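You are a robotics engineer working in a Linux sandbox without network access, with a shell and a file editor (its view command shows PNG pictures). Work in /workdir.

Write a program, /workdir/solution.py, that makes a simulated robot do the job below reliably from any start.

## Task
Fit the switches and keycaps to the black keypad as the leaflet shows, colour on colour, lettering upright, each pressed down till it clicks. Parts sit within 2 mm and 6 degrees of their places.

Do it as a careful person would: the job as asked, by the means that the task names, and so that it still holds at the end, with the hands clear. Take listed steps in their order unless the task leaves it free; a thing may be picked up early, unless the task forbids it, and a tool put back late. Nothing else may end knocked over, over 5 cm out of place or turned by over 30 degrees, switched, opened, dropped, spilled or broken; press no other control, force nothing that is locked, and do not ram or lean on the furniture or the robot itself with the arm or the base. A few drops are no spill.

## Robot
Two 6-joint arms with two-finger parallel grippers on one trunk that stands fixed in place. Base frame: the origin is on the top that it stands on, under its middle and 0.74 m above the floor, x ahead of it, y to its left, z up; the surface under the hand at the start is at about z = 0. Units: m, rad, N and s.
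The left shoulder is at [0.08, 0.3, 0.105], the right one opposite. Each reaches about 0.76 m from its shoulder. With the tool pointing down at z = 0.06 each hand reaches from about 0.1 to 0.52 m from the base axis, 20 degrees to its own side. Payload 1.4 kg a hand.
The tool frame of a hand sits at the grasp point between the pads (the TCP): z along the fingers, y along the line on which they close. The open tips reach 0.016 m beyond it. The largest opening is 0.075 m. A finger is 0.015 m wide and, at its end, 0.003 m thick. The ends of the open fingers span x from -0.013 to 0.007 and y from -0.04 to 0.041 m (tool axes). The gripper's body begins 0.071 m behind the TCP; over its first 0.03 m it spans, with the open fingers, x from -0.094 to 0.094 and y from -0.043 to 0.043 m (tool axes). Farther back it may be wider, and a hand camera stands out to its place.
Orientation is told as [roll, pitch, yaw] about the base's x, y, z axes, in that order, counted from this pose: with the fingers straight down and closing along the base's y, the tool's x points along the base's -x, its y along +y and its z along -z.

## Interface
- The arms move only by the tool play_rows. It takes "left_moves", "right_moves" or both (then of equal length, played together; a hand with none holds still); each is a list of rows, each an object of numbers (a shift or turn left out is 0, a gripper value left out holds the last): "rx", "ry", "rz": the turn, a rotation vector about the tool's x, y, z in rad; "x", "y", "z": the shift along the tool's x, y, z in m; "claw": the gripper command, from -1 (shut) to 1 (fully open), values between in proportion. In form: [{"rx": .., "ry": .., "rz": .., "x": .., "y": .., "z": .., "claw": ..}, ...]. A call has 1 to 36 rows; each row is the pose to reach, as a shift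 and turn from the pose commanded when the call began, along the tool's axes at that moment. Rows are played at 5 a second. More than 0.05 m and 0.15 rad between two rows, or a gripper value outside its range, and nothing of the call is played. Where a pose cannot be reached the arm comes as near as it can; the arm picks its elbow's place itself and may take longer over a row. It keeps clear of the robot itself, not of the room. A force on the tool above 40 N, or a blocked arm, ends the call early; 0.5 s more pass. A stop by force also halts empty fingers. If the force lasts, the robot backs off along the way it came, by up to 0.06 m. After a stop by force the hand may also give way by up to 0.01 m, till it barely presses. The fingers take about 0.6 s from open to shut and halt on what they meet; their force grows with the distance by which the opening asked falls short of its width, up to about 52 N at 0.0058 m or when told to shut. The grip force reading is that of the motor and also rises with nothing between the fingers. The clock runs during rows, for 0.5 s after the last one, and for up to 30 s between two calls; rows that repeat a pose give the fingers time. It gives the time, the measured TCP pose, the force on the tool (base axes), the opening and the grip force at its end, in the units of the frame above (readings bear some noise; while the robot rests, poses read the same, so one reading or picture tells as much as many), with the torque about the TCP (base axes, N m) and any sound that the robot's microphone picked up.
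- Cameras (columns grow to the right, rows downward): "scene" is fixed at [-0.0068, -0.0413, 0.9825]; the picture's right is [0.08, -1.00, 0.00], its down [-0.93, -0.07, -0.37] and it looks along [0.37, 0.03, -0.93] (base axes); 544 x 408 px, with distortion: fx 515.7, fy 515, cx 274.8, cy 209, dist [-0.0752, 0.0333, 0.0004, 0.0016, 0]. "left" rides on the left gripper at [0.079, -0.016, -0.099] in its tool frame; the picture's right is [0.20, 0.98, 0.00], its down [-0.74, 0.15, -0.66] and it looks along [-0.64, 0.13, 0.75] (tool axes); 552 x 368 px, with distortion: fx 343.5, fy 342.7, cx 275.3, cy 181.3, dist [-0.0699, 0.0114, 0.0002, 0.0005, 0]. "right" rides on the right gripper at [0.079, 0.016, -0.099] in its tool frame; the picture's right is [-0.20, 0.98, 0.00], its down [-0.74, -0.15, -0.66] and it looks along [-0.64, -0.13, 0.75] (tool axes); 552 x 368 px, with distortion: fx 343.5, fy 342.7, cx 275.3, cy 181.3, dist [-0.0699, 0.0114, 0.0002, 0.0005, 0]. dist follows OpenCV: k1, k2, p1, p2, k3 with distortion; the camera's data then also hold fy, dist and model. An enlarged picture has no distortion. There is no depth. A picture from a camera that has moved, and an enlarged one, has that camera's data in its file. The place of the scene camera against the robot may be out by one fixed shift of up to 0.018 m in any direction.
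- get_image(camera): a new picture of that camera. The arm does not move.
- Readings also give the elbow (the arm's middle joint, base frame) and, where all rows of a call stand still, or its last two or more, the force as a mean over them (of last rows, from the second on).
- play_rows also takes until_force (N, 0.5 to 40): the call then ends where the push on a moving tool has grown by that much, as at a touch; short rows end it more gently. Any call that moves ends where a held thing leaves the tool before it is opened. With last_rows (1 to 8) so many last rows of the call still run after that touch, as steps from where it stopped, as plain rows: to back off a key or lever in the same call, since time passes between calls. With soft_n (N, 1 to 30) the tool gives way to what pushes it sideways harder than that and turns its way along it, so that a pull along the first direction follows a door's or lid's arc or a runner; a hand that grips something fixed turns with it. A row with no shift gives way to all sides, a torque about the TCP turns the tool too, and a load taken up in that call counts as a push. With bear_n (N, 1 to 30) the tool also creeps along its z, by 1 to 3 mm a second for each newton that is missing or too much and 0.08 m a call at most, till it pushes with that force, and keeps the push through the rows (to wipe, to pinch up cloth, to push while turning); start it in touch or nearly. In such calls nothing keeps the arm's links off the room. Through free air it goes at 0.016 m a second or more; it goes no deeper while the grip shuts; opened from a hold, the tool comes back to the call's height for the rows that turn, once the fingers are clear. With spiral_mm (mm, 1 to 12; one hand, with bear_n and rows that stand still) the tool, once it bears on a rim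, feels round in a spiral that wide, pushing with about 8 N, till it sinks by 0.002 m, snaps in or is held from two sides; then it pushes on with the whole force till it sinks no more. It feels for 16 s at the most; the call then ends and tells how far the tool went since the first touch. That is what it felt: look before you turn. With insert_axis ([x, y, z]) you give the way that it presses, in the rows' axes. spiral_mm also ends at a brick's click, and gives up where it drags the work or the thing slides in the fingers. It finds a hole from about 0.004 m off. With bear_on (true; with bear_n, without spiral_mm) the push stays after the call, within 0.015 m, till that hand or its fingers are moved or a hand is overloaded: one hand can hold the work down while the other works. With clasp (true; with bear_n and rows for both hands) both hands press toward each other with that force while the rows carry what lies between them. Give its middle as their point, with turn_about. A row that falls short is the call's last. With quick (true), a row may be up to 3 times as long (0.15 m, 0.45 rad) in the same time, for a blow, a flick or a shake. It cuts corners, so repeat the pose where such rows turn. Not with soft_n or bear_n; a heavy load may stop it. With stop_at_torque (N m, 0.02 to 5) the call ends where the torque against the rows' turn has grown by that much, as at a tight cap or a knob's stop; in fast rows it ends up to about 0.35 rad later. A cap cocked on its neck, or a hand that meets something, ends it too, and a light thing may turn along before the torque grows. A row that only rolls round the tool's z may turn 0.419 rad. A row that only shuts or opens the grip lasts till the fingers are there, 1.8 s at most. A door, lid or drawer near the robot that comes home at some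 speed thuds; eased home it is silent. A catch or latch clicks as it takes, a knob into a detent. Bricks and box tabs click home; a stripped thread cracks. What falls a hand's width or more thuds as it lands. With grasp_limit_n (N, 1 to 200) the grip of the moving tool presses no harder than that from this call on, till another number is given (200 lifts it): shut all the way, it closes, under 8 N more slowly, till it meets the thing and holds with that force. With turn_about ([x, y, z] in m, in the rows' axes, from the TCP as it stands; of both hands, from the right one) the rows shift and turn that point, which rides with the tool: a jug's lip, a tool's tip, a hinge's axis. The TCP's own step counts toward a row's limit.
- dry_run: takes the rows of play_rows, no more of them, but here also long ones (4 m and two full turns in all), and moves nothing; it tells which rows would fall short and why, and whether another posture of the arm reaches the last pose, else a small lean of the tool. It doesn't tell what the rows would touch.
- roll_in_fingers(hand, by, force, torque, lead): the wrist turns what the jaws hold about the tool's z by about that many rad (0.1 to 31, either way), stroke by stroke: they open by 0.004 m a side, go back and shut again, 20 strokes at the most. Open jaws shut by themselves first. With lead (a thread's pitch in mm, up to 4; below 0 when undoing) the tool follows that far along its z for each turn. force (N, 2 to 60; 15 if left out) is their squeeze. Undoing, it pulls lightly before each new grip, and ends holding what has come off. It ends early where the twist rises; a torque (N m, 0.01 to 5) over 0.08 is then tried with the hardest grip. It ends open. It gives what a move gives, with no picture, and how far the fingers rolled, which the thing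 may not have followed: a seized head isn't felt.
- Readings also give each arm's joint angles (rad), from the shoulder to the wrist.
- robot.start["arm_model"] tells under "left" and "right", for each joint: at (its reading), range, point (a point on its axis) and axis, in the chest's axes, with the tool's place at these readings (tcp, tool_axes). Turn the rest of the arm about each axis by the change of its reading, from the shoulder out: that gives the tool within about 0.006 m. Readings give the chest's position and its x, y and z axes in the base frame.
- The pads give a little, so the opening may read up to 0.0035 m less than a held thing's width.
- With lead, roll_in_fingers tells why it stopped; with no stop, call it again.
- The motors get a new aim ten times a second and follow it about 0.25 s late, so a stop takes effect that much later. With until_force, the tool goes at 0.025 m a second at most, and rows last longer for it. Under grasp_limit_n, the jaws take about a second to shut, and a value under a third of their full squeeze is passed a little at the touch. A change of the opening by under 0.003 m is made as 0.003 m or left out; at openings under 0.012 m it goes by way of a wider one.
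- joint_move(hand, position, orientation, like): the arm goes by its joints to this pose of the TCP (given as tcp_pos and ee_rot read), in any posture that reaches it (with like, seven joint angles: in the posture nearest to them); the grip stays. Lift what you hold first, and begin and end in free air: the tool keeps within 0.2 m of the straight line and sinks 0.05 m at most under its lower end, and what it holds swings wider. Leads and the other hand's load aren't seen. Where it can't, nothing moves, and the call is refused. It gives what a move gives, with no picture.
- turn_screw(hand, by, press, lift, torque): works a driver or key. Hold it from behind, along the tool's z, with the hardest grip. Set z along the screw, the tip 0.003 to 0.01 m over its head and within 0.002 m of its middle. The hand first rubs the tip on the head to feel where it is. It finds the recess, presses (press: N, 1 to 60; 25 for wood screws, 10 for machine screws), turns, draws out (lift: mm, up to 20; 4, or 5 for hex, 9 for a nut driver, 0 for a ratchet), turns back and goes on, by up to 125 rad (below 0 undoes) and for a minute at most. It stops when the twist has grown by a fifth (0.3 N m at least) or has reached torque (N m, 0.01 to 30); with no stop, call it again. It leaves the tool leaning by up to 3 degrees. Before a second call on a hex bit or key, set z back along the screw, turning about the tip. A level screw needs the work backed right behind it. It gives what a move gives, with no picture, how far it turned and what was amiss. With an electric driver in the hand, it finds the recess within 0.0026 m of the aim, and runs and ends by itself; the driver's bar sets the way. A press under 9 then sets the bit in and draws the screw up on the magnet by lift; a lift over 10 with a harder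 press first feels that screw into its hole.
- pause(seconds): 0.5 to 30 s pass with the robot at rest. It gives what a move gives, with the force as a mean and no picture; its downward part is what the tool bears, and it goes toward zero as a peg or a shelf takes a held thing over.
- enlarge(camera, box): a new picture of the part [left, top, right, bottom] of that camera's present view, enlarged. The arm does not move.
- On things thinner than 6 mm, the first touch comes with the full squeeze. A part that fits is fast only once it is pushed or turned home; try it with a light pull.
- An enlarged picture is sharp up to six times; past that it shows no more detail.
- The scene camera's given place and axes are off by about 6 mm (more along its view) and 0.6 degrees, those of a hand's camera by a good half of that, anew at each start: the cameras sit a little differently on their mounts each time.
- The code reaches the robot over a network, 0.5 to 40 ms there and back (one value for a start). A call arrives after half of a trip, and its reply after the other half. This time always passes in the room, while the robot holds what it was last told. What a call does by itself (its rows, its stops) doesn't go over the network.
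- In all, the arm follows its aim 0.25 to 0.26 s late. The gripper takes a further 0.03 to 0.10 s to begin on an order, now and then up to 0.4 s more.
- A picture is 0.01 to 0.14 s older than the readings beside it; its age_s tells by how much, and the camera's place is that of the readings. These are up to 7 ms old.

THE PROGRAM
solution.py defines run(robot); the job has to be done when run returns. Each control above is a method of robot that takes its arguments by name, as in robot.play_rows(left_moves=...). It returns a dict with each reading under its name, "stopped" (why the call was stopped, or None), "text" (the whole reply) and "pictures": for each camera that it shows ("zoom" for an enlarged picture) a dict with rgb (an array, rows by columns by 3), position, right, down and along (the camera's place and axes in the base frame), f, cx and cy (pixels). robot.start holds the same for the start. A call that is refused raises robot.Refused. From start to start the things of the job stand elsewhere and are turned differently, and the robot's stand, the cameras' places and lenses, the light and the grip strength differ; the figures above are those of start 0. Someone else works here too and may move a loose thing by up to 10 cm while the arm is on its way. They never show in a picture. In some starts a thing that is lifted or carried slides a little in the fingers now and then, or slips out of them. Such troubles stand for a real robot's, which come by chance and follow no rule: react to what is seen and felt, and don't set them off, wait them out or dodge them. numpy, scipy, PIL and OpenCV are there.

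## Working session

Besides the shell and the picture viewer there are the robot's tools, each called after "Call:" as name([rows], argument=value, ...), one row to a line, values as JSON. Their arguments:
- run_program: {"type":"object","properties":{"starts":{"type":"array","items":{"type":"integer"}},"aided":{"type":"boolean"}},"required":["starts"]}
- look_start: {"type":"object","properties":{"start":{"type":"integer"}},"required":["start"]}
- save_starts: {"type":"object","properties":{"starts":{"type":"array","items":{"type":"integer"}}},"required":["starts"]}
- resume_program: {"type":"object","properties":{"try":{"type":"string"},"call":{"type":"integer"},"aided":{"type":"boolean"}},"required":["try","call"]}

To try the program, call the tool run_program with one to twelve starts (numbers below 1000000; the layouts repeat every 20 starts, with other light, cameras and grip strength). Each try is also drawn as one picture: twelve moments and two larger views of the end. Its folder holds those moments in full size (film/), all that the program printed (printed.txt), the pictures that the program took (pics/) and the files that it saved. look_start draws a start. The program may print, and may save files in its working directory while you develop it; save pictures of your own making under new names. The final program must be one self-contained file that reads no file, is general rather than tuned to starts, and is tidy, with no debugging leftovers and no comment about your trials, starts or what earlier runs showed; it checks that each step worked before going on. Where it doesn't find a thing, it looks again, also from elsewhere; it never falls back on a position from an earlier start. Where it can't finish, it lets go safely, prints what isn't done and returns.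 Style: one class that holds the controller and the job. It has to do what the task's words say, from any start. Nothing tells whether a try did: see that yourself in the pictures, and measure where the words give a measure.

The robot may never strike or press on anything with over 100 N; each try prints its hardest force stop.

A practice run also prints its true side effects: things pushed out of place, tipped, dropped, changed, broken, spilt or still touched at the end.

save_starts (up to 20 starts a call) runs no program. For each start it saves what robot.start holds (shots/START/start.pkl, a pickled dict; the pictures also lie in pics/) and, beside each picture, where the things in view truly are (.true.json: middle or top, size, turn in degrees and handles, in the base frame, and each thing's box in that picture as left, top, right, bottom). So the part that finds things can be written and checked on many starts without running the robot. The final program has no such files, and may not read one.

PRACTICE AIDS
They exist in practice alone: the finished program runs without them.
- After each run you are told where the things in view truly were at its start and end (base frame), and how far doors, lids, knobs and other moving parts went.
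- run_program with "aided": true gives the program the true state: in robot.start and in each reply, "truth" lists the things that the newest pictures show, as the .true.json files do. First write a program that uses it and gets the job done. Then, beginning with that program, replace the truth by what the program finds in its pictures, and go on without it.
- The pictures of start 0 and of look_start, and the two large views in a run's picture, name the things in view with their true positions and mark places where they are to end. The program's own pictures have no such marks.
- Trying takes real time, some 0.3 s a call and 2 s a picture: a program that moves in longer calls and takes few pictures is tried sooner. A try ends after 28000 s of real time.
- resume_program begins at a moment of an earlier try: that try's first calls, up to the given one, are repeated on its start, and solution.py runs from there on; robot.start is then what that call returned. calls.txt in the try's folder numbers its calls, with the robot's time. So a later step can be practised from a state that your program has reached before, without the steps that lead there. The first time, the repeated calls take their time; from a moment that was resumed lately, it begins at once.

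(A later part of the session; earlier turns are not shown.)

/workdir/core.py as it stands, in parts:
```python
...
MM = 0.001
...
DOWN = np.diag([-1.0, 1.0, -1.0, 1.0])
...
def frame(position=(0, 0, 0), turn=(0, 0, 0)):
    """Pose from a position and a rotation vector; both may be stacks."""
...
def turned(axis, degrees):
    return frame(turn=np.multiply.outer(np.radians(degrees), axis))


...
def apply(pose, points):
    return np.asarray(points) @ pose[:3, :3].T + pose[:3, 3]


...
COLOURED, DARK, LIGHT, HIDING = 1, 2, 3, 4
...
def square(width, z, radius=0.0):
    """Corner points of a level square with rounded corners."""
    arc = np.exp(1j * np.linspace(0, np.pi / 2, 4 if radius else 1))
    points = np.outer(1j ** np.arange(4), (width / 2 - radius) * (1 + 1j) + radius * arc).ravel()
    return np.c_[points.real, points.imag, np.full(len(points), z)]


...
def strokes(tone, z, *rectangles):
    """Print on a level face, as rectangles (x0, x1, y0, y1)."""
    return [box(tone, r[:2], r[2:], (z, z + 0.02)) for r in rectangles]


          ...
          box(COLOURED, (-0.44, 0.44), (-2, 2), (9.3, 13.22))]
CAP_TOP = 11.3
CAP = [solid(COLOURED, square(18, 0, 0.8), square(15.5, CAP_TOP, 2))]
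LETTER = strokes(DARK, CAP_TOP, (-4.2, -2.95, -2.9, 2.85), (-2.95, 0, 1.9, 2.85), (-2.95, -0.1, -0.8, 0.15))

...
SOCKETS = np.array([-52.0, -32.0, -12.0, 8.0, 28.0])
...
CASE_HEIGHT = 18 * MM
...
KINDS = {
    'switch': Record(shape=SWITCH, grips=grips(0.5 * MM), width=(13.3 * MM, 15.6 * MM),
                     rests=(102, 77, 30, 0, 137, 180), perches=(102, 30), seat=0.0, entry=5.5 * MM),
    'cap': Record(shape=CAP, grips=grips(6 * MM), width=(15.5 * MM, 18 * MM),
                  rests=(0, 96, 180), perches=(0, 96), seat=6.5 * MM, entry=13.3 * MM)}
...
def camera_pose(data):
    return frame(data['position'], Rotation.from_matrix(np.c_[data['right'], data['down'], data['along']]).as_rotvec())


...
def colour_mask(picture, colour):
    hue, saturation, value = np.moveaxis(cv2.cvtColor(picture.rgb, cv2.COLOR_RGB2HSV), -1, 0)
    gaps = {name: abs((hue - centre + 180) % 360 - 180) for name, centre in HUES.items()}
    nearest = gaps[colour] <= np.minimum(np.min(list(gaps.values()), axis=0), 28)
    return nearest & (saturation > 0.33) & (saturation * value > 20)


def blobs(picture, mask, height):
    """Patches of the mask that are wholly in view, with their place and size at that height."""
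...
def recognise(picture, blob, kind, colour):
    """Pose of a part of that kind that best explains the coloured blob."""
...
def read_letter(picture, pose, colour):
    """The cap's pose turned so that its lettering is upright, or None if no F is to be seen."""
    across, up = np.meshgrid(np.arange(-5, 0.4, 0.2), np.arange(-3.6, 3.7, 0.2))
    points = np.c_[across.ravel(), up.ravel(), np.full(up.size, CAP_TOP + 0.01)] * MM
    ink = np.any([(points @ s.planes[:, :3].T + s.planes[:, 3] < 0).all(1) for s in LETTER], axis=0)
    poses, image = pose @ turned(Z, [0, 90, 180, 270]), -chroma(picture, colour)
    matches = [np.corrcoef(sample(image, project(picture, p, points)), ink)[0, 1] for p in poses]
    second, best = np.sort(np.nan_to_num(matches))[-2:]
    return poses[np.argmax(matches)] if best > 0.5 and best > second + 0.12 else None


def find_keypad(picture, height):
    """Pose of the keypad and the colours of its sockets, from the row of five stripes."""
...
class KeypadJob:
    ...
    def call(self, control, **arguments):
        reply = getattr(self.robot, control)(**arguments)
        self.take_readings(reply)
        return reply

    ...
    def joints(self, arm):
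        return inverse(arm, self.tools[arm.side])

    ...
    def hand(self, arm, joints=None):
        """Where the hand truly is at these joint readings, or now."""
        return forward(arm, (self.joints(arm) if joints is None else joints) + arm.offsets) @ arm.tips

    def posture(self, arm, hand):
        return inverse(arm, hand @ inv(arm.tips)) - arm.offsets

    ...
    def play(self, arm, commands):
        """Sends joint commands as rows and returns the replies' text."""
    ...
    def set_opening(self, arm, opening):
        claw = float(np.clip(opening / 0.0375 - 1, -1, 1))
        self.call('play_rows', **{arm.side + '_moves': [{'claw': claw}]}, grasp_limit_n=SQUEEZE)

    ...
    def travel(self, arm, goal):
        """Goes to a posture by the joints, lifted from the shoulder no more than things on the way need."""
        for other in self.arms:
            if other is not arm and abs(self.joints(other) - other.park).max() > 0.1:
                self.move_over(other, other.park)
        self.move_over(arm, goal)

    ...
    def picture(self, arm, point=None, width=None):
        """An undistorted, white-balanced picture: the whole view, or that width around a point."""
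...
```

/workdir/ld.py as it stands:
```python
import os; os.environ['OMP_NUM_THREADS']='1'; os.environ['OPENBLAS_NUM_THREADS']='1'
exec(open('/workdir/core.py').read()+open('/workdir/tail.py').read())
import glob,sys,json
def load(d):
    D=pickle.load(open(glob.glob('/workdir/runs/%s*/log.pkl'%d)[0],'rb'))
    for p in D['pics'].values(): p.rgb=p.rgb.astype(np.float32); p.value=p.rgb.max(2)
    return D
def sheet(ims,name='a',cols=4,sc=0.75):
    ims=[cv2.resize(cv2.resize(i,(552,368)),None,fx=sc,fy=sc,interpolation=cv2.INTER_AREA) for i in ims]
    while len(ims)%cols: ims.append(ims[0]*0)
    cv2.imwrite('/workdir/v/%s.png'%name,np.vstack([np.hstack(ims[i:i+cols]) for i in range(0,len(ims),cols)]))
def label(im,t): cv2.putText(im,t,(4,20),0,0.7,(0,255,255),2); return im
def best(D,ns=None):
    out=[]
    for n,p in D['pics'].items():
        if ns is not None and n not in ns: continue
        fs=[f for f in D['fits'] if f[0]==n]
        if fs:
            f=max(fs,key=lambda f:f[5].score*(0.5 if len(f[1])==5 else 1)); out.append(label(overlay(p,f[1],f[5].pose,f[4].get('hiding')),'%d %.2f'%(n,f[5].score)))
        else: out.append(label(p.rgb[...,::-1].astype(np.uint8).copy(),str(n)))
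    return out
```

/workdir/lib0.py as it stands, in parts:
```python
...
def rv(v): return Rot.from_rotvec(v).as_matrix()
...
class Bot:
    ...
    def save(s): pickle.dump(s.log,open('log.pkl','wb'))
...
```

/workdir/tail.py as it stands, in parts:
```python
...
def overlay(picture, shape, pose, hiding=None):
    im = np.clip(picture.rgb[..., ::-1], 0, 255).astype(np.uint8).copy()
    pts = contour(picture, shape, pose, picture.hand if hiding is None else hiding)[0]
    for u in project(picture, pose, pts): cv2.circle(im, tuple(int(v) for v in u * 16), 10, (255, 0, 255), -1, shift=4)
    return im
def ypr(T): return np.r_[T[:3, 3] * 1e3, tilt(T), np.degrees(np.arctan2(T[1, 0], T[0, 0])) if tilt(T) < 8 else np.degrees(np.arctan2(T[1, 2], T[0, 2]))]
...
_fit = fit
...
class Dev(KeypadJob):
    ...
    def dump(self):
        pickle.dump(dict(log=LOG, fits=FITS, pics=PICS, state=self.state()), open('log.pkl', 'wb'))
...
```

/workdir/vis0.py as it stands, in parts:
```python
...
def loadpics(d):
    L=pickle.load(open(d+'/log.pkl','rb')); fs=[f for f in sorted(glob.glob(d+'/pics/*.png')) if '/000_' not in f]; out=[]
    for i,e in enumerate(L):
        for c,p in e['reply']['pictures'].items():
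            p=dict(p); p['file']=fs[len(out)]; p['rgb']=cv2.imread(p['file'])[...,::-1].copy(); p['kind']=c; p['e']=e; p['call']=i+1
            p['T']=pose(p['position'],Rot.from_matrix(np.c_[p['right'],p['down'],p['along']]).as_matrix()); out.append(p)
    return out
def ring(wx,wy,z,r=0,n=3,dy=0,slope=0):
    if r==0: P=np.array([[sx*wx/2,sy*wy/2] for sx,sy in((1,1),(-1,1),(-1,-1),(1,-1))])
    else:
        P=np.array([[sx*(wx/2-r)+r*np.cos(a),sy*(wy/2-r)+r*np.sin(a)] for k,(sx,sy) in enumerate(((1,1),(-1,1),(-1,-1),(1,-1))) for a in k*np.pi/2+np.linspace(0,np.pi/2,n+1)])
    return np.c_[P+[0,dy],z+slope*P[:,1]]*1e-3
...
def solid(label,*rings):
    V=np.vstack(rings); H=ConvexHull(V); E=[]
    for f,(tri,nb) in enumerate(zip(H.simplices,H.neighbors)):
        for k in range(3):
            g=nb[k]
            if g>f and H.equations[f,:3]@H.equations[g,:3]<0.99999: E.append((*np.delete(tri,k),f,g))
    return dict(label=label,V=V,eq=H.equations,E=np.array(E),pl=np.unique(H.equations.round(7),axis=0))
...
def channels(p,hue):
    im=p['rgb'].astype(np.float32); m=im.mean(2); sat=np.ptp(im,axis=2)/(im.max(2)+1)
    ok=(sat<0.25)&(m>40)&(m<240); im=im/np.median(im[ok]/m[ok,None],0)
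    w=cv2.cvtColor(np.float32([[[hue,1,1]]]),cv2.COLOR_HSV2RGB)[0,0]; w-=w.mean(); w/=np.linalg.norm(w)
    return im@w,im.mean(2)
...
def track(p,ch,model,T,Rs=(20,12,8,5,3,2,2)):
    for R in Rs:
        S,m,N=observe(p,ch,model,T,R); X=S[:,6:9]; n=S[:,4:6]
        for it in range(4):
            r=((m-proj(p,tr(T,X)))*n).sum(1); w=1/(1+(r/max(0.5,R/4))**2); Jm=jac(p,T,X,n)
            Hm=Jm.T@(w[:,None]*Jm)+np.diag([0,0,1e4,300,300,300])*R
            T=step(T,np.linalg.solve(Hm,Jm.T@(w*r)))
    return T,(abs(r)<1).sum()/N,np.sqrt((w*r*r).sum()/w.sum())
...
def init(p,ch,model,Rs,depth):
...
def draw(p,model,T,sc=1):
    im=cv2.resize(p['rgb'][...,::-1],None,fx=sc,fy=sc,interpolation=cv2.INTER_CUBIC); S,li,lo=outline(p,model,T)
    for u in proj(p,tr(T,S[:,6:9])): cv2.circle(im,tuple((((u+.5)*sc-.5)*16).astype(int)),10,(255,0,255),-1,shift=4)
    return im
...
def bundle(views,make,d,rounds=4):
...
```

View /workdir/start0/pics/000_scene.png

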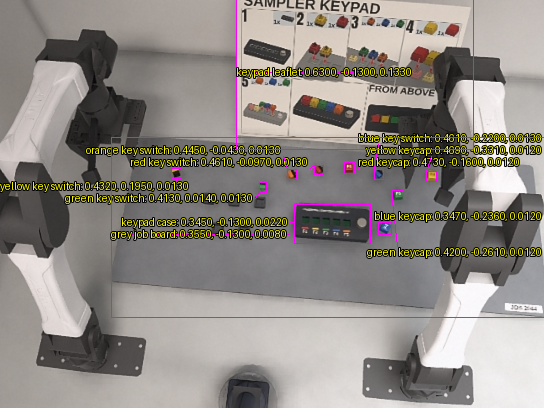

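```bash
cd /workdir && cat vis0.py | head -120; ls runs runs/009_start0 runs/009_start0/pics | head -90; python3 -c "
import json;d=json.load(open('shots/0/pics/000_scene.true.json'));print(json.dumps(d)[:3000])"
```

```text
exec(open('/workdir/lib0.py').read())
import glob, json
from scipy.spatial import ConvexHull
from scipy.ndimage import map_coordinates, gaussian_filter1d
HUE=dict(red=2,orange=23,yellow=46,green=134,blue=218)
def loadpics(d):
    L=pickle.load(open(d+'/log.pkl','rb')); fs=[f for f in sorted(glob.glob(d+'/pics/*.png')) if '/000_' not in f]; out=[]
    for i,e in enumerate(L):
        for c,p in e['reply']['pictures'].items():
            p=dict(p); p['file']=fs[len(out)]; p['rgb']=cv2.imread(p['file'])[...,::-1].copy(); p['kind']=c; p['e']=e; p['call']=i+1
            p['T']=pose(p['position'],Rot.from_matrix(np.c_[p['right'],p['down'],p['along']]).as_matrix()); out.append(p)
    return out
def ring(wx,wy,z,r=0,n=3,dy=0,slope=0):
    if r==0: P=np.array([[sx*wx/2,sy*wy/2] for sx,sy in((1,1),(-1,1),(-1,-1),(1,-1))])
    else:
        P=np.array([[sx*(wx/2-r)+r*np.cos(a),sy*(wy/2-r)+r*np.sin(a)] for k,(sx,sy) in enumerate(((1,1),(-1,1),(-1,-1),(1,-1))) for a in k*np.pi/2+np.linspace(0,np.pi/2,n+1)])
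    return np.c_[P+[0,dy],z+slope*P[:,1]]*1e-3
def circle(r,z,n=16):
    a=np.arange(n)*2*np.pi/n; return np.c_[r*np.cos(a),r*np.sin(a),np.full(n,z)]*1e-3
def solid(label,*rings):
    V=np.vstack(rings); H=ConvexHull(V); E=[]
    for f,(tri,nb) in enumerate(zip(H.simplices,H.neighbors)):
        for k in range(3):
            g=nb[k]
            if g>f and H.equations[f,:3]@H.equations[g,:3]<0.99999: E.append((*np.delete(tri,k),f,g))
    return dict(label=label,V=V,eq=H.equations,E=np.array(E),pl=np.unique(H.equations.round(7),axis=0))
def cast(model,o,D):
    best=np.full(len(D),np.inf); who=np.full(len(D),-1)
    for k,s in enumerate(model):
        den=D@s['pl'][:,:3].T; num=-(s['pl'][:,:3]@o+s['pl'][:,3])
        t=num/np.where(abs(den)<1e-12,1e-12,den)
        t0=np.where(den<0,t,-np.inf).max(1); t1=np.where(den>=0,t,np.inf).min(1)
        hit=(t0<t1)&(t0<best); best[hit]=t0[hit]; who[hit]=k
    return who
def proj(p,X): return X[:,:2]/X[:,2:]*p['f']+[p['cx'],p['cy']]
def tr(T,X): return X@T[:3,:3].T+T[:3,3]
def rays(p,u): return np.c_[(u-[p['cx'],p['cy']])/p['f'],np.ones(len(u))]
def outline(p,model,T,gap=4):
    o=inv(T)[:3,3]; out=[]; px=T[2,3]/p['f']
    for k,s in enumerate(model):
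        front=s['eq'][:,:3]@o+s['eq'][:,3]>0
        c=proj(p,tr(T,s['V'])); mid=c.mean(0)
        for i,j,f,g in s['E'][front[s['E'][:,2]]!=front[s['E'][:,3]]]:
            d=c[j]-c[i]; L=np.hypot(*d); m=int(L/gap)
            if m<1: continue
            n=np.array([d[1],-d[0]])/L
            if n@(c[i]-mid)<0: n=-n
            for t in (np.arange(m)+.5)/m: out.append((k,i,j,t,*n,*(s['V'][i]*(1-t)+s['V'][j]*t)))
    S=np.array(out); X=S[:,6:9]; n=S[:,4:6]; u=proj(p,tr(T,X))
    lab=np.array([s['label'] for s in model]+[0])
    w=[cast(model,o,rays(p,u+a*n)@T[:3,:3]) for a in(-0.2,0.2,2.5,-2.5)]
    li,lo=lab[w[0]],lab[w[1]]
    ok=(w[0]==S[:,0])&(li!=lo)&(lab[w[2]]==lo)&(lab[w[3]]==li)
    return S[ok],li[ok],lo[ok]
def channels(p,hue):
    im=p['rgb'].astype(np.float32); m=im.mean(2); sat=np.ptp(im,axis=2)/(im.max(2)+1)
    ok=(sat<0.25)&(m>40)&(m<240); im=im/np.median(im[ok]/m[ok,None],0)
    w=cv2.cvtColor(np.float32([[[hue,1,1]]]),cv2.COLOR_HSV2RGB)[0,0]; w-=w.mean(); w/=np.linalg.norm(w)
    return im@w,im.mean(2)
def measure(ch,u,n,sign,R,mn):
    s=np.arange(-R-3,R+3.01,0.5); P=u[:,None]+s[None,:,None]*n[:,None]; t=n[:,::-1]*[1,-1]
    prof=sum(map_coordinates(ch,[P[...,1]+a*t[:,1:],P[...,0]+a*t[:,:1]],order=1,mode='nearest') for a in(-1,0,1))/3
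    g=-sign[:,None]*gaussian_filter1d(prof,1.6,axis=1,order=1)*2
    sc=g*np.exp(-0.5*(s/(R+.5))**2); sc[:,:5]=0; sc[:,-5:]=0
    k=sc.argmax(1).clip(4,len(s)-5); idx=np.arange(len(u)); a,b,c=g[idx,k-1],g[idx,k],g[idx,k+1]
    off=s[k]+0.5*np.clip((a-c)/(2*np.minimum(a-2*b+c,-1e-6)),-1,1)
    H,W=ch.shape; ins=(u[:,0]>R+2)&(u[:,0]<W-R-3)&(u[:,1]>R+2)&(u[:,1]<H-R-3)
    return off,(b>mn)&ins
def jac(p,T,X,n):
    C=tr(T,X); G=np.c_[n,-(n*C[:,:2]).sum(1)/C[:,2]]*(p['f']/C[:,2:])
    return np.c_[G,np.cross(C-T[:3,3],G)]
def step(T,d): return pose(T[:3,3]+d[:3],rv(d[3:])@T[:3,:3])
def observe(p,ch,model,T,R):
    S,li,lo=outline(p,model,T); X=S[:,6:9]; n=S[:,4:6]; u=proj(p,tr(T,X))
    col=(li==1)|(lo==1)
    o1,k1=measure(ch[0],u,n,np.where(li==1,1,-1),R,3); o2,k2=measure(ch[1],u,n,-np.ones(len(u)),R,2)
    off=np.where(col,o1,o2); ok=np.where(col,k1,k2)
    return S[ok],(u+off[:,None]*n)[ok],len(S)
def track(p,ch,model,T,Rs=(20,12,8,5,3,2,2)):
    for R in Rs:
        S,m,N=observe(p,ch,model,T,R); X=S[:,6:9]; n=S[:,4:6]
        for it in range(4):
            r=((m-proj(p,tr(T,X)))*n).sum(1); w=1/(1+(r/max(0.5,R/4))**2); Jm=jac(p,T,X,n)
            Hm=Jm.T@(w[:,None]*Jm)+np.diag([0,0,1e4,300,300,300])*R
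            T=step(T,np.linalg.solve(Hm,Jm.T@(w*r)))
    return T,(abs(r)<1).sum()/N,np.sqrt((w*r*r).sum()/w.sum())
def labels(p,model,T,sc,size):
    im=np.zeros(size,np.uint8); o=inv(T)[2,3]
    zs=[s['V'][:,2].mean() for s in model]
    for k in sorted(range(len(model)),key=lambda k:-abs(zs[k]-o)):
        cv2.fillConvexPoly(im,cv2.convexHull((proj(p,tr(T,model[k]['V']))*sc*16).astype(np.int32)),model[k]['label'],shift=4)
    return im
def init(p,ch,model,Rs,depth):
    col=(ch[0]>0.25*ch[1])&(ch[0]>12); n,L,st,c=cv2.connectedComponentsWithStats(col.astype(np.uint8))
    k=1+np.argmax(st[1:,4]/(1+np.hypot(*(c[1:]-[276,184]).T)/60)**2); obs=(L==k).astype(np.uint8); obs[(ch[1]<0.45*np.median(ch[1]))&~col]=2
    small=obs[::4,::4]; best=[]
    for R in Rs:
        T=pose(rays(p,c[k][None])[0]*depth,R)
        for it in range(3):
            im=labels(p,model,T,.25,small.shape); y,x=np.nonzero(im==1)
            if len(x)==0: break
            u=proj(p,T[None,:3,3])[0]; f=np.sqrt(len(x)*16/st[k,4])
            T[:3,3]=rays(p,(c[k]-(np.array([x.mean(),y.mean()])*4-u)/f)[None])[0]*T[2,3]*f
        im=labels(p,model,T,.25,small.shape)
        best.append((((im==small)&(im>0)).sum()/((im>0)|(small==1)).sum(),T))
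    return max(best,key=lambda b:b[0])
def draw(p,model,T,sc=1):
    im=cv2.resize(p['rgb'][...,::-1],None,fx=sc,fy=sc,interpolation=cv2.INTER_CUBIC); S,li,lo=outline(p,model,T)
    for u in proj(p,tr(T,S[:,6:9])): cv2.circle(im,tuple((((u+.5)*sc-.5)*16).astype(int)),10,(255,0,255),-1,shift=4)
    return im
SW=dict(lw=13.9,lz=-5,bw=12.1,bz=-6,pr=2,pz=-8.6,pr2=1.3,pz2=-9.3,fz=1,tw0=14.2,tw1=12.6,tz=6.6,tr=0.7,sx=6.5,sy=5,sz=9,cw=4.1,ct=1.3,cz=12.6)
def switch(d):
    return [solid(2,circle(d['pr2'],d['pz2']),circle(d['pr'],d['pz']),circle(d['pr'],d['bz'])),
      solid(2,ring(d['bw'],d['bw'],d['bz']),ring(d['lw'],d['lw'],d['lz']),ring(d['lw'],d['lw'],0)),
      solid(1,ring(15.6,15.6,0),ring(15.6,15.6,d['fz'])),
      solid(1,ring(d['tw0'],d['tw0'],d['fz'],d['tr']),ring(d['tw1'],d['tw1'],d['tz'],d['tr'])),
      solid(1,ring(d['sx'],d['sy'],d['tz']),ring(d['sx'],d['sy'],d['sz'])),
      solid(1,ring(d['cw'],d['ct'],d['sz']),ring(d['cw'],d['ct'],d['cz'])),
      solid(1,ring(d['ct'],d['cw'],d['sz']),ring(d['ct'],d['cw'],d['cz']))]
CAP=dict(r0=0.8,wx=14.5,wy=14.5,z=11.5,r1=2,dy=0,slope=0)
runs:
002_start1
003_start0
004_start0
005_start0
006_start0
007_start0
008_start0
009_start0
009_start2
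010_start0
010_start2
011_start5
012_start5
013_start5
014_start5
015_start5
015_start7

runs/009_start0:
calls.txt
film
film.png
log.pkl
pics
printed.txt
solution.py

runs/009_start0/pics:
000_left.json
000_left.png
000_right.json
000_right.png
000_scene.json
000_scene.png
004_right.json
004_right.png
005_zoom.json
005_zoom.png
008_right.json
008_right.png
009_zoom.json
009_zoom.png
011_right.json
011_right.png
012_zoom.json
012_zoom.png
015_right.json
015_right.png
016_zoom.json
016_zoom.png
018_right.json
018_right.png
019_zoom.json
019_zoom.png
022_right.json
022_right.png
023_zoom.json
023_zoom.png
025_right.json
025_right.png
026_zoom.json
026_zoom.png
030_zoom.json
030_zoom.png
033_zoom.json
033_zoom.png
035_zoom.json
035_zoom.png
038_zoom.json
038_zoom.png
041_zoom.json
041_zoom.png
043_zoom.json
043_zoom.png
046_zoom.json
046_zoom.png
048_zoom.json
048_zoom.png
051_zoom.json
051_zoom.png
054_zoom.json
054_zoom.png
058_zoom.json
058_zoom.png
060_zoom.json
060_zoom.png
063_zoom.json
063_zoom.png
065_zoom.json
{"time_s": 0.0, "things": [{"name": "red key switch", "centre": [0.461, -0.097, 0.013], "size": [0.016, 0.016, 0.022], "yaw": 127.0, "tilt": 102, "foot_top_z": [0.003, 0.023], "box": [314, 165, 323, 174]}, {"name": "red keycap", "centre": [0.473, -0.16, 0.012], "size": [0.018, 0.018, 0.012], "yaw": -84.0, "tilt": 0, "foot_top_z": [0.006, 0.018], "box": [344, 162, 354, 173]}, {"name": "yellow key switch", "centre": [0.432, 0.195, 0.013], "size": [0.016, 0.016, 0.022], "yaw": 24.0, "tilt": 102, "foot_top_z": [0.003, 0.023], "box": [171, 168, 181, 178]}, {"name": "yellow keycap", "centre": [0.469, -0.331, 0.012], "size": [0.018, 0.018, 0.012], "yaw": 88.0, "tilt": 0, "foot_top_z": [0.006, 0.018], "box": [426, 171, 436, 181]}, {"name": "green key switch", "centre":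 [0.413, 0.014, 0.013], "size": [0.016, 0.016, 0.022], "yaw": -179.0, "tilt": 102, "foot_top_z": [0.003, 0.023], "box": [259, 182, 266, 192]}, {"name": "green keycap", "centre": [0.42, -0.261, 0.012], "size": [0.018, 0.018, 0.012], "yaw": -77.0, "tilt": 0, "foot_top_z": [0.006, 0.018], "box": [392, 190, 403, 201]}, {"name": "blue key switch", "centre": [0.461, -0.22, 0.013], "size": [0.016, 0.016, 0.022], "yaw": 138.0, "tilt": 102, "foot_top_z": [0.003, 0.023], "box": [374, 169, 383, 179]}, {"name": "blue keycap", "centre": [0.347, -0.236, 0.012], "size": [0.018, 0.018, 0.012], "yaw": -26.0, "tilt": 0, "foot_top_z": [0.006, 0.018], "box": [378, 222, 391, 234]}, {"name": "orange key switch", "centre": [0.445, -0.043, 0.013], "size": [0.016, 0.016, 0.022], "yaw": 119.0, "tilt": 102, "foot_top_z": [0.003, 0.023], "box": [287, 169, 296, 179]}, {"name": "orange keycap", "centre": [0.417, -0.448, 0.012], "size": [0.018, 0.018, 0.012], "yaw": 95.0, "tilt": 0, "foot_top_z": [0.006, 0.018]}, {"name": "keypad case", "centre": [0.345, -0.13, 0.022], "size": [0.144, 0.064, 0.031], "yaw": -90.0, "tilt": 0, "foot_top_z": [0.006, 0.037], "box": [294, 204, 370, 243]}, {"name": "grey job board", "centre": [0.355, -0.13, 0.008], "size": [0.84, 0.32, 0.015], "yaw": -90.0, "tilt": 0, "foot_top_z": [0.0, 0.015], "box": [111, 137, 549, 317]}, {"name": "keypad leaflet", "centre": [0.63, -0.13, 0.133], "size": [0.42, 0.193, 0.265], "yaw": -90.0, "tilt": 0, "foot_top_z": [0.0, 0.265], "box": [236, -6, 473, 149]}]}
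```

```bash
cd /workdir && export OMP_NUM_THREADS=1 OPENBLAS_NUM_THREADS=1 && cat > c1.py <<'E'
exec(open('vis0.py').read())
Z=[[p for p in loadpics(d) if p['kind']=='zoom' and p['f']>1500] for d in('runs/009_start0','runs/009_start2')]
cp=Z[0][:3]+Z[1][:4]
ims=[cv2.resize(p['rgb'][40:-40,132:-132,::-1],None,fx=1.4,fy=1.4,interpolation=cv2.INTER_CUBIC) for p in cp]
ims.append(ims[0]*0)
cv2.imwrite('v/a.png',np.vstack([np.hstack(ims[:4]),np.hstack(ims[4:])]))
E
python3 c1.py; sed -n 120,160p vis0.py
```

```text
CAP=dict(r0=0.8,wx=14.5,wy=14.5,z=11.5,r1=2,dy=0,slope=0)
def cap(d): return [solid(1,ring(18,18,0,d['r0']),ring(d['wx'],d['wy'],d['z'],d['r1'],4,d['dy'],d['slope']))]
def bundle(views,make,d,rounds=4):
    keys=list(d)
    for rd in range(rounds):
        M=make(d); Ms=[make({**d,k:d[k]+1e-3}) for k in keys]; Hs=np.eye(len(keys))*2.; g=np.zeros(len(keys))
        for v in views:
            p,ch=v['p'],v['ch']; v['T'],v['q'],v['rms']=track(p,ch,M,v['T'],(6,3,2) if rd<2 else (2,2)); T=v['T']
            S,m,N=observe(p,ch,M,T,6 if rd<2 else 2); n=S[:,4:6]; X=S[:,6:9]
            f=lambda MM:((proj(p,tr(T,np.array([MM[int(k)]['V'][int(i)]*(1-t)+MM[int(k)]['V'][int(j)]*t for k,i,j,t in S[:,:4]])))-m)*n).sum(1)
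            r=f(M); D=np.array([(f(MM)-r)/1e-3 for MM in Ms]).T; w=1/(1+(r/(2 if rd<2 else .6))**2); Jm=jac(p,T,X,n)
            A=Jm.T@(w[:,None]*Jm); B=Jm.T@(w[:,None]*D)
            Hs+=D.T@(w[:,None]*D)-B.T@np.linalg.solve(A,B); g+=D.T@(w*r)-B.T@np.linalg.solve(A,Jm.T@(w*r))
        dd=-np.linalg.solve(Hs,g); d={k:d[k]+x for k,x in zip(keys,dd)}
    return d
```

View /workdir/v/a.png

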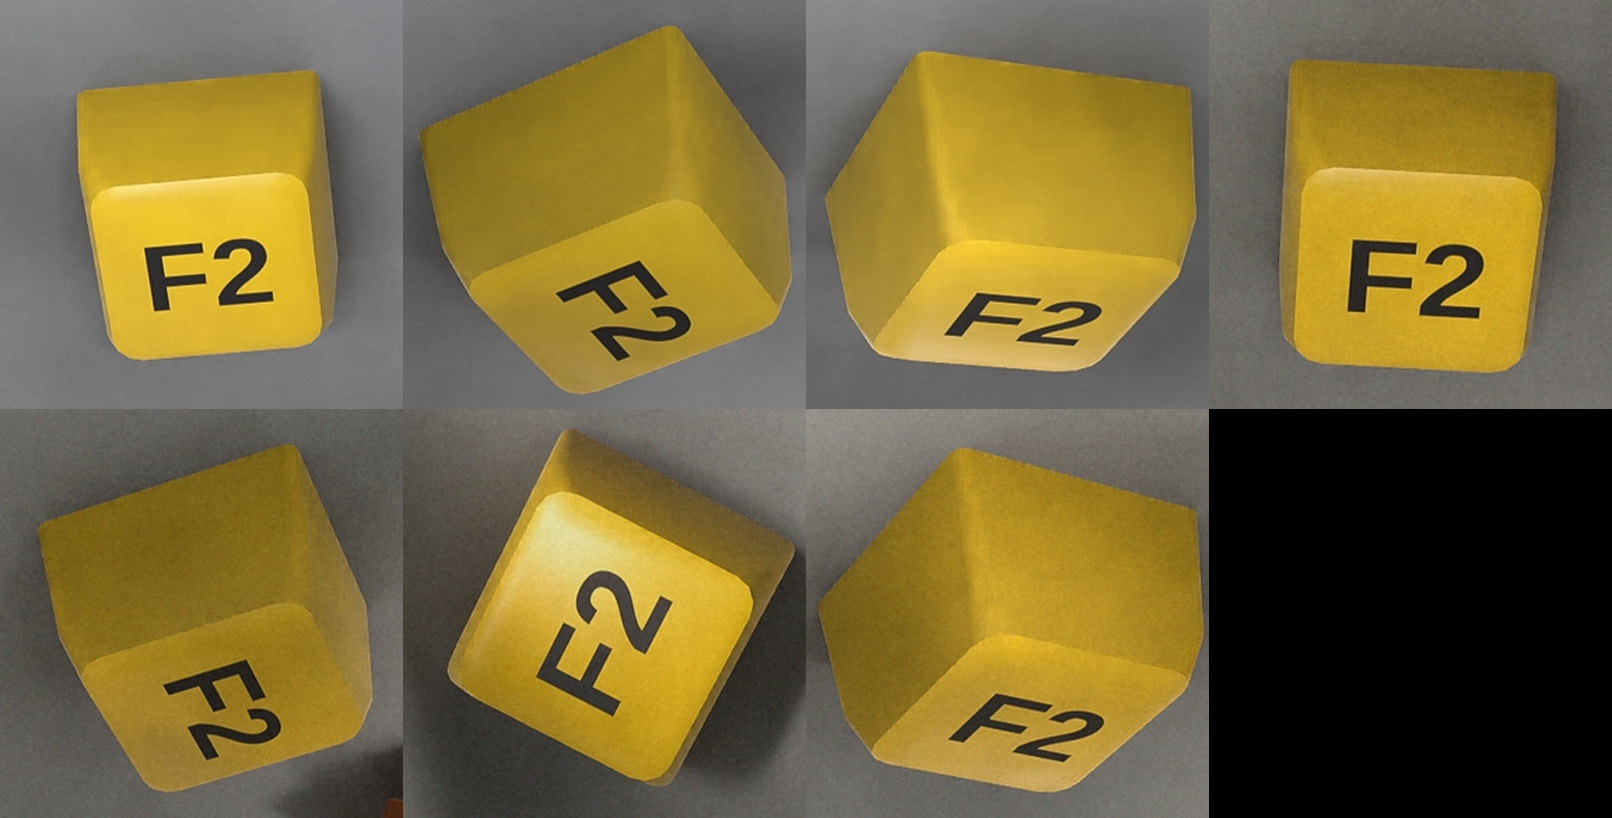

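```bash
cd /workdir && export OMP_NUM_THREADS=1 OPENBLAS_NUM_THREADS=1 && cat > c2.py <<'E'
exec(open('vis0.py').read())
Z=[[p for p in loadpics(d) if p['kind']=='zoom' and p['f']>1500] for d in('runs/009_start0','runs/009_start2')]
cp=Z[0][:3]+Z[1][:4]
def rect(x0,x1,y0,y1,z): return solid(2,np.array([(x,y,zz) for x in(x0,x1) for y in(y0,y1) for zz in(z,z+.02)])*1e-3)
def cap3(d,letter=True):
    m=[solid(1,ring(18,18,0,d['r0']),ring(d['wm'],d['wm'],d['zm'],d['rm']),ring(d['wt'],d['wt'],d['z'],d['r1'],3))]
    z=d['z']
    if letter: m+=[rect(d['x0'],d['x1'],d['y0'],d['y1'],z),rect(d['x1'],d['x2'],d['y2'],d['y1'],z),rect(d['x1'],d['x3'],d['y3'],d['y4'],z)]
    return m
d=dict(r0=0.8,wm=16.6,zm=7.5,rm=1.2,wt=14,z=12,r1=2,x0=-4.2,x1=-3.2,x2=-0.4,x3=-0.5,y0=-2.5,y1=2.5,y2=1.7,y3=-0.6,y4=0.2)
views=[]
for p in cp:
    ch=channels(p,46)
    y=[t for t in p['e']['reply']['truth'] if t['name']=='yellow keycap'][0]['yaw']; Rs=[p['T'][:3,:3].T@rv([0,0,np.radians(y)])]
    s,T=init(p,ch,cap3(d,False),Rs,0.17); T,q,rms=track(p,ch,cap3(d,False),T); T,q,rms=track(p,ch,cap3(d),T);views.append(dict(p=p,ch=ch,T=T))
for _ in range(3):
    d=bundle(views,cap3,d,5); print({k:round(float(v),2) for k,v in d.items()})
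for v in views:
    W=v['p']['T']@v['T']; print('q %.2f rms %.2f'%(v['q'],v['rms']),W[:3,3].round(4),'tilt %.1f'%np.degrees(np.arccos(W[2,2])))
ims=[cv2.resize(draw(v['p'],cap3(d),v['T'],2)[80:-80,264:-264],None,fx=.7,fy=.7,interpolation=cv2.INTER_AREA) for v in views]
ims.append(ims[0]*0)
cv2.imwrite('v/a.png',np.vstack([np.hstack(ims[:4]),np.hstack(ims[4:])]))
E
python3 c2.py
```

```text
{'r0': 0.25, 'wm': 16.84, 'zm': 8.71, 'rm': 0.33, 'wt': 15.19, 'z': 12.05, 'r1': 1.73, 'x0': -4.12, 'x1': -2.94, 'x2': 0.16, 'x3': 0.1, 'y0': -3.14, 'y1': 2.66, 'y2': 1.77, 'y3': -1.01, 'y4': -0.12}
{'r0': 0.21, 'wm': 16.83, 'zm': 8.71, 'rm': 0.27, 'wt': 15.21, 'z': 12.08, 'r1': 1.71, 'x0': -4.13, 'x1': -2.96, 'x2': 0.17, 'x3': 0.11, 'y0': -3.13, 'y1': 2.68, 'y2': 1.79, 'y3': -0.99, 'y4': -0.11}
{'r0': 0.21, 'wm': 16.83, 'zm': 8.71, 'rm': 0.28, 'wt': 15.2, 'z': 12.07, 'r1': 1.71, 'x0': -4.13, 'x1': -2.96, 'x2': 0.17, 'x3': 0.11, 'y0': -3.13, 'y1': 2.68, 'y2': 1.78, 'y3': -0.99, 'y4': -0.11}
q 0.95 rms 0.31 [ 0.4747 -0.3367  0.0047] tilt 3.1
q 0.93 rms 0.28 [ 0.4714 -0.334   0.0092] tilt 2.5
q 0.83 rms 0.40 [ 0.4737 -0.3349  0.0146] tilt 1.2
q 0.90 rms 0.24 [ 0.3119 -0.2074  0.0038] tilt 2.6
q 0.88 rms 0.33 [ 0.3182 -0.2123  0.0049] tilt 1.6
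q 0.92 rms 0.24 [ 0.3156 -0.2062  0.0047] tilt 7.9
q 0.83 rms 0.40 [ 0.3159 -0.2095  0.0063] tilt 0.7
```

View /workdir/v/a.png

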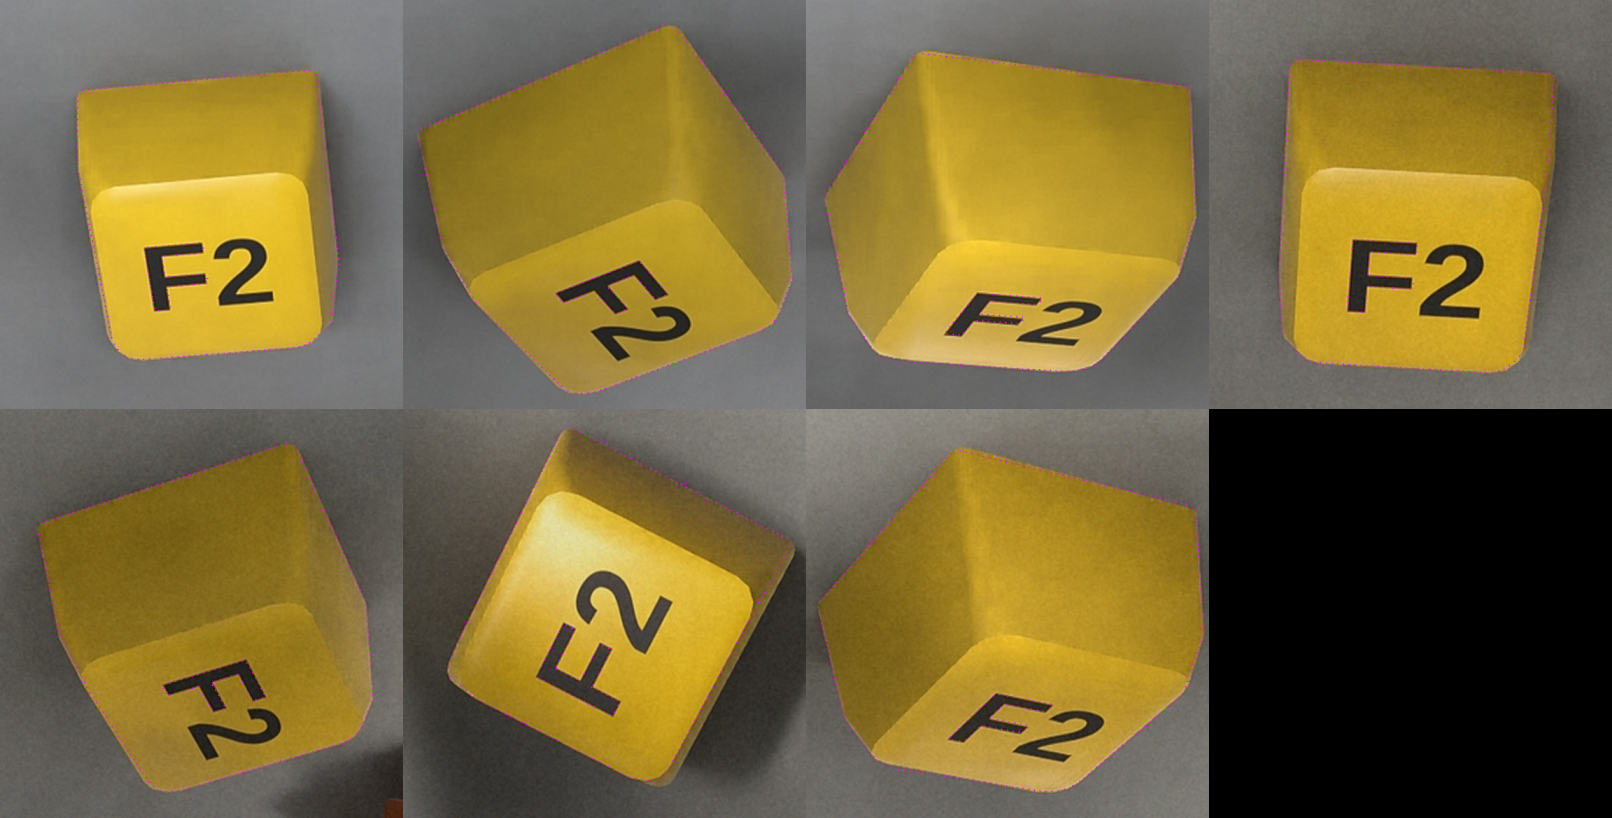

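```bash
cd /workdir && export OMP_NUM_THREADS=1 OPENBLAS_NUM_THREADS=1 && python3 - <<'E'
s=open('core.py').read()
s=s.replace("""CAP_TOP = 11.3
CAP = [solid(COLOURED, square(18, 0, 0.8), square(15.5, CAP_TOP, 2))]
LETTER = strokes(DARK, CAP_TOP, (-4.2, -2.95, -2.9, 2.85), (-2.95, 0, 1.9, 2.85), (-2.95, -0.1, -0.8, 0.15))""",
"""CAP_TOP = 12.05
CAP = [solid(COLOURED, square(18, 0, 0.25), square(16.83, 8.7, 0.3), square(15.2, CAP_TOP, 1.7))]
LETTER = strokes(DARK, CAP_TOP, (-4.13, -2.96, -3.13, 2.68), (-2.96, 0.17, 1.78, 2.68), (-2.96, 0.11, -0.99, -0.11))""")
s=s.replace("np.arange(-3.6, 3.7, 0.2)","np.arange(-3.8, 3.5, 0.2)")
open('core.py','w').write(s)
E
cat >> tail.py <<'E'
def resume(robot, d):
    import glob
    job = Dev.__new__(Dev); vars(job).update(pickle.load(open(glob.glob('/workdir/runs/%s*/log.pkl' % d)[0], 'rb'))['state'])
    job.robot, job.readings = robot, {}; job.call('pause', seconds=0.5); return job
E
cat > e8.py <<'E'
def run(robot):
    job = resume(robot, '014'); t = time.time(); R = []
    try:
        arm = job.arms[0]; job.set_opening(arm, 0.075)
        point = apply(job.keypad, X * SOCKETS[2] * MM)
        job.travel(arm, job.posture(arm, frame(point + 0.04 * Z) @ turned(Z, 90) @ DOWN))
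        q0 = job.joints(arm); sg = np.array([0.6, -1, 1, -1, 1, 1.])
        job.play(arm, np.linspace(arm.command, q0 + sg * 0.05, 5)[1:])
        for a in np.r_[np.arange(50, -51, -5), np.arange(-45, 51, 5)]:
            job.play(arm, [q0 + sg * a * 0.001] * 4); ft = np.r_[job.readings['right_ft_force'], job.readings['right_torque']]
            p = job.picture(arm, point, 0.15); r = find_keypad(p, job.board + CASE_HEIGHT)
            if r.score > 0.5:
                true = job.posture(arm, job.keypad @ inv(r.pose) @ job.hand(arm))
                R.append(np.r_[arm.command - q0, job.joints(arm) - q0, true - q0, ft])
        np.save('R.npy', R)
    except Exception: traceback.print_exc(file=__import__('sys').stdout)
    finally: job.dump(); print('real', time.time() - t, 'cpu', time.process_time())
E
cat core.py tail.py e8.py > solution.py; tail -3 runs/014_start5/calls.txt | cut -c1-200
cat > c3.py <<'E'
exec(open('ld.py').read())
D=load('014'); ims=[]
seen=set()
for n,shape,pose,colour,k,r in D['fits']:
    if len(shape)==1 and colour and n not in seen:
        p=D['pics'][n]; seen.add(n)
        b=max(blobs(p,colour_mask(p,colour),0.012),key=lambda b:b.area/(1+norm(b.pixel-(276,184))/50)**2)
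        t=time.time(); rs=[recognise(p,b,kind,colour) for kind in KINDS]; r=max(rs,key=lambda r:r.score)
        print(n,colour,[round(x.score,2) for x in rs],ypr(r.pose),'%.1fs'%(time.time()-t),end=' ')
        if r.kind=='cap':
            L=read_letter(p,r.pose,colour)
            if L is not None:
                f=_fit(p,CAP+LETTER,L,colour); print('L %.2f'%f.score,ypr(f.pose),end=''); ims.append(overlay(p,CAP+LETTER,f.pose))
            else: ims.append(overlay(p,CAP,r.pose))
        print()
sheet(ims,cols=3,sc=1)
E
python3 c3.py
```

```text
93 143.1 s enlarge
94 145.5 s play_rows
95 145.5 s enlarge
54 yellow [np.float64(0.85), np.float64(0.09)] [361.88 107.38   5.18  91.49  -3.97] 0.2s 
55 blue [np.float64(0.9), np.float64(0.52)] [446.57  55.64   3.63 100.95 106.54] 0.2s 
63 red [np.float64(0.9), np.float64(0.52)] [ 363.37  -34.43    7.37  101.15 -168.52] 0.2s 
64 red [np.float64(0.52), np.float64(0.95)] [ 426.16 -106.89   -2.6     2.88   39.03] 0.2s L 0.92 [ 426.45 -107.14   -2.84    2.75  -51.2 ]
65 green [np.float64(0.79), np.float64(0.42)] [355.87  18.84   5.22  99.73 165.09] 0.2s 
66 orange [np.float64(0.88), np.float64(0.46)] [ 321.36  -26.9     7.89  101.09 -174.91] 0.3s 
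76 yellow [np.float64(0.41), np.float64(0.94)] [ 441.03 -319.55    0.06    0.84   14.8 ] 0.2s 
77 green [np.float64(0.37), np.float64(0.83)] [ 411.6  -154.6     0.91    0.35   21.3 ] 0.3s 
82 blue [np.float64(0.53), np.float64(0.9)] [ 367.18 -327.86    1.84    2.38   38.2 ] 0.2s L 0.92 [ 364.48 -325.11    4.52    4.11  129.19]
88 orange [np.float64(0.64), np.float64(0.95)] [ 324.76 -475.15    3.35    3.08   33.5 ] 0.3s L 0.96 [ 325.36 -475.92    2.65    2.38   33.33]
```

View /workdir/v/a.png

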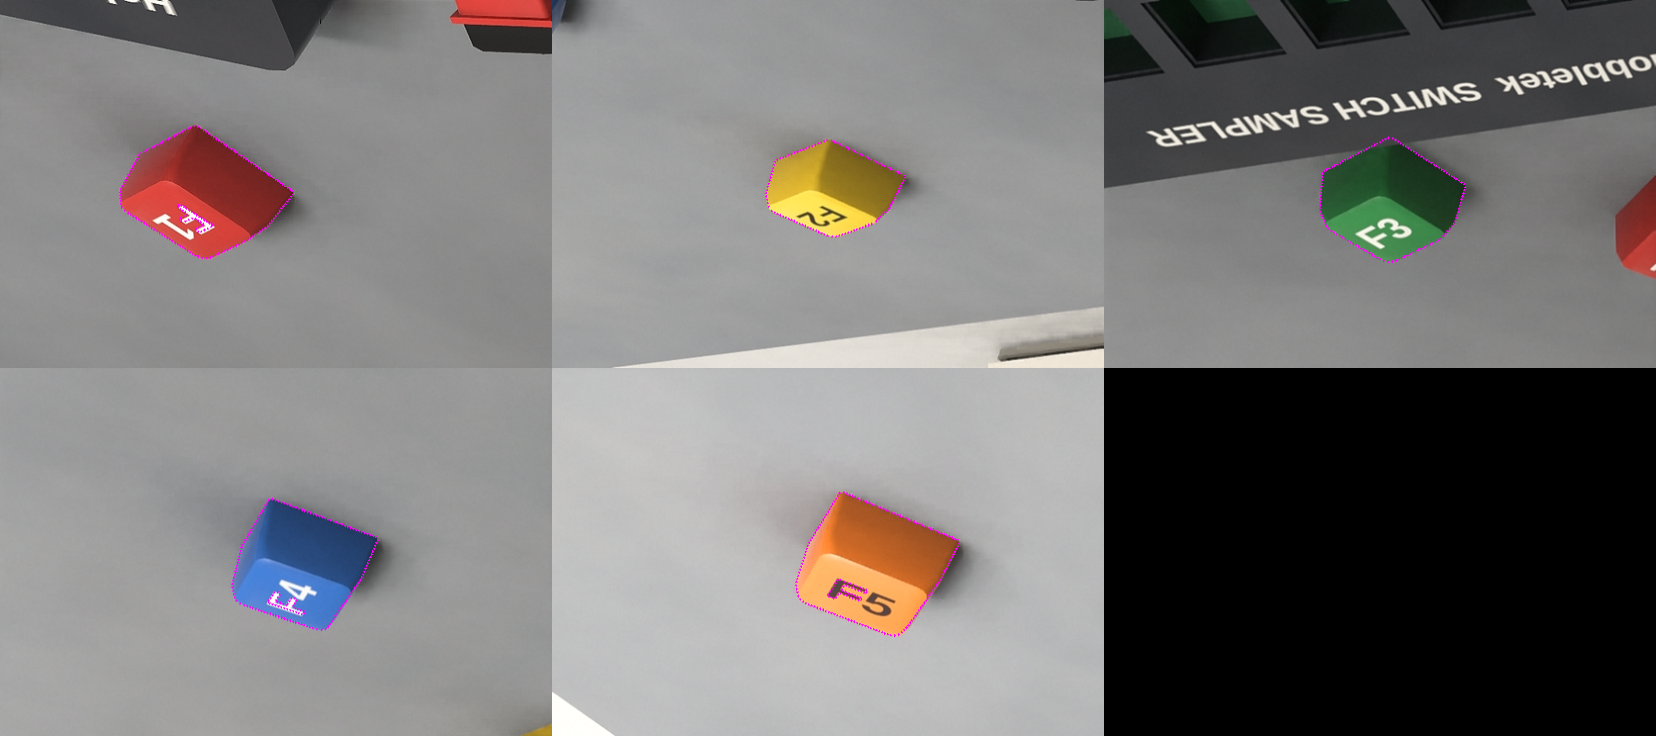

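Call:
resume_program(try="014_start5", call=95)

```text
start 5: the program crashed; ended at 147 s after 1 calls; force stops 0; side effects: none; picture: runs/016_start5/film.png
truly, at the start (base frame, m): red key switch middle [0.36, -0.028, 0.013], turned -166.0 degrees; red keycap middle [0.43, -0.096, 0.012], turned -49.0 degrees; yellow key switch middle [0.358, 0.111, 0.014], turned -2.0 degrees; yellow keycap middle [0.443, -0.306, 0.012], turned -73.0 degrees; green key switch middle [0.349, 0.028, 0.013], turned 168.0 degrees; green keycap middle [0.409, -0.143, 0.012], turned 113.0 degrees; blue key switch middle [0.44, 0.064, 0.013], turned 108.0 degrees; blue keycap middle [0.371, -0.318, 0.012], turned 131.0 degrees; orange key switch middle [0.319, -0.021, 0.013], turned -172.0 degrees; orange keycap middle [0.333, -0.467, 0.012], turned 36.0 degrees; keypad case middle [0.345, -0.13, 0.022], turned -90.0 degrees; grey job board middle [0.355, -0.13, 0.008], turned -90.0 degrees; keypad leaflet middle [0.63, -0.127, 0.133], turned -89.0 degrees
truly, at the end (base frame, m): red key switch middle [0.36, -0.028, 0.013], turned -166.0 degrees; red keycap middle [0.43, -0.096, 0.012], turned -49.0 degrees; yellow key switch middle [0.358, 0.111, 0.014], turned -2.0 degrees; yellow keycap middle [0.443, -0.306, 0.012], turned -73.0 degrees; green key switch middle [0.349, 0.028, 0.013], turned 168.0 degrees; green keycap middle [0.409, -0.143, 0.012], turned 113.0 degrees; blue key switch middle [0.44, 0.064, 0.013], turned 108.0 degrees; blue keycap middle [0.371, -0.318, 0.012], turned 131.0 degrees; orange key switch middle [0.319, -0.021, 0.013], turned -172.0 degrees; orange keycap middle [0.333, -0.467, 0.012], turned 36.0 degrees; keypad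 case middle [0.345, -0.13, 0.022], turned -90.0 degrees; grey job board middle [0.355, -0.13, 0.008], turned -90.0 degrees
Traceback (most recent call last):
  File "solution.py", line 1068, in run
    job = resume(robot, '014'); t = time.time(); R = []
  File "solution.py", line 1066, in resume
    job.robot, job.readings = robot, {}; job.call('pause', seconds=0.5); return job
                                         ~~~~~~~~^^^^^^^^^^^^^^^^^^^^^^
  File "solution.py", line 1045, in call
    r = super().call(control, **a)
  File "solution.py", line 493, in call
    self.take_readings(reply)
    ~~~~~~~~~~~~~~~~~~^^^^^^^
  File "solution.py", line 501, in take_readings
    self.tools[side] = frame(reply[side + '_tcp_pos'], turn) @ DOWN
    ^^^^^^^^^^
AttributeError: 'Dev' object has no attribute 'tools'. Did you mean: 'goals'?
```

```bash
cd /workdir && export OMP_NUM_THREADS=1 OPENBLAS_NUM_THREADS=1 && sed -i "s/job.robot, job.readings = robot, {}; job.call/job.robot, job.readings, job.tools = robot, {}, {}; job.call/" tail.py && python3 - <<'E'
s=open('e8.py').read()
s=s.replace("arm = job.arms[0]; job.set_opening","arm = job.arms[0]\n        for a in job.arms: a.mount = inv(a.tool) @ camera_pose(a.lens) if not hasattr(a, 'mount') else a.mount\n        print(vars(arm).keys()); job.set_opening")
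open('e8.py','w').write(s)
E
cat core.py tail.py e8.py > solution.py; python3 - <<'E'
exec(open('ld.py').read())
for d in('014','015_start5'):
    D=load(d); print(D['state'].keys(), vars(D['state']['arms'][0]).keys(), D['state']['board'], len(D['log']))
E
tail -2 runs/015_start5/calls.txt
```

```text
dict_keys(['arms', 'parts', 'keypad', 'sockets', 'board', 'nests', 'views']) dict_keys(['side', 'home', 'limits', 'points', 'axes', 'tool', 'lens', 'camera', 'offsets', 'tips', 'command', 'part', 'held', 'sag', 'slack', 'park']) 0.005825035116984321 95
dict_keys(['tools', 'arms', 'parts', 'keypad', 'sockets', 'board', 'nests', 'views', 'extra']) dict_keys(['side', 'home', 'limits', 'points', 'axes', 'tool', 'lens', 'mount', 'camera', 'offsets', 'tips', 'command', 'part', 'held', 'sag', 'slack', 'park']) 0.0072625243647598675 148
147 223.3 s play_rows
148 223.3 s enlarge
```

```bash
cd /workdir && python3 - <<'E'
s=open('e8.py').read()
s=s.replace("for a in job.arms: a.mount = inv(a.tool) @ camera_pose(a.lens) if not hasattr(a, 'mount') else a.mount\n        print(vars(arm).keys()); job.set_opening","arm.mount = inv(job.tools['right']) @ camera_pose(robot.get_image(camera='right')['pictures']['right'])\n        job.set_opening")
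open('e8.py','w').write(s)
E
cat core.py tail.py e8.py > solution.py
```

```text
(no output)
```

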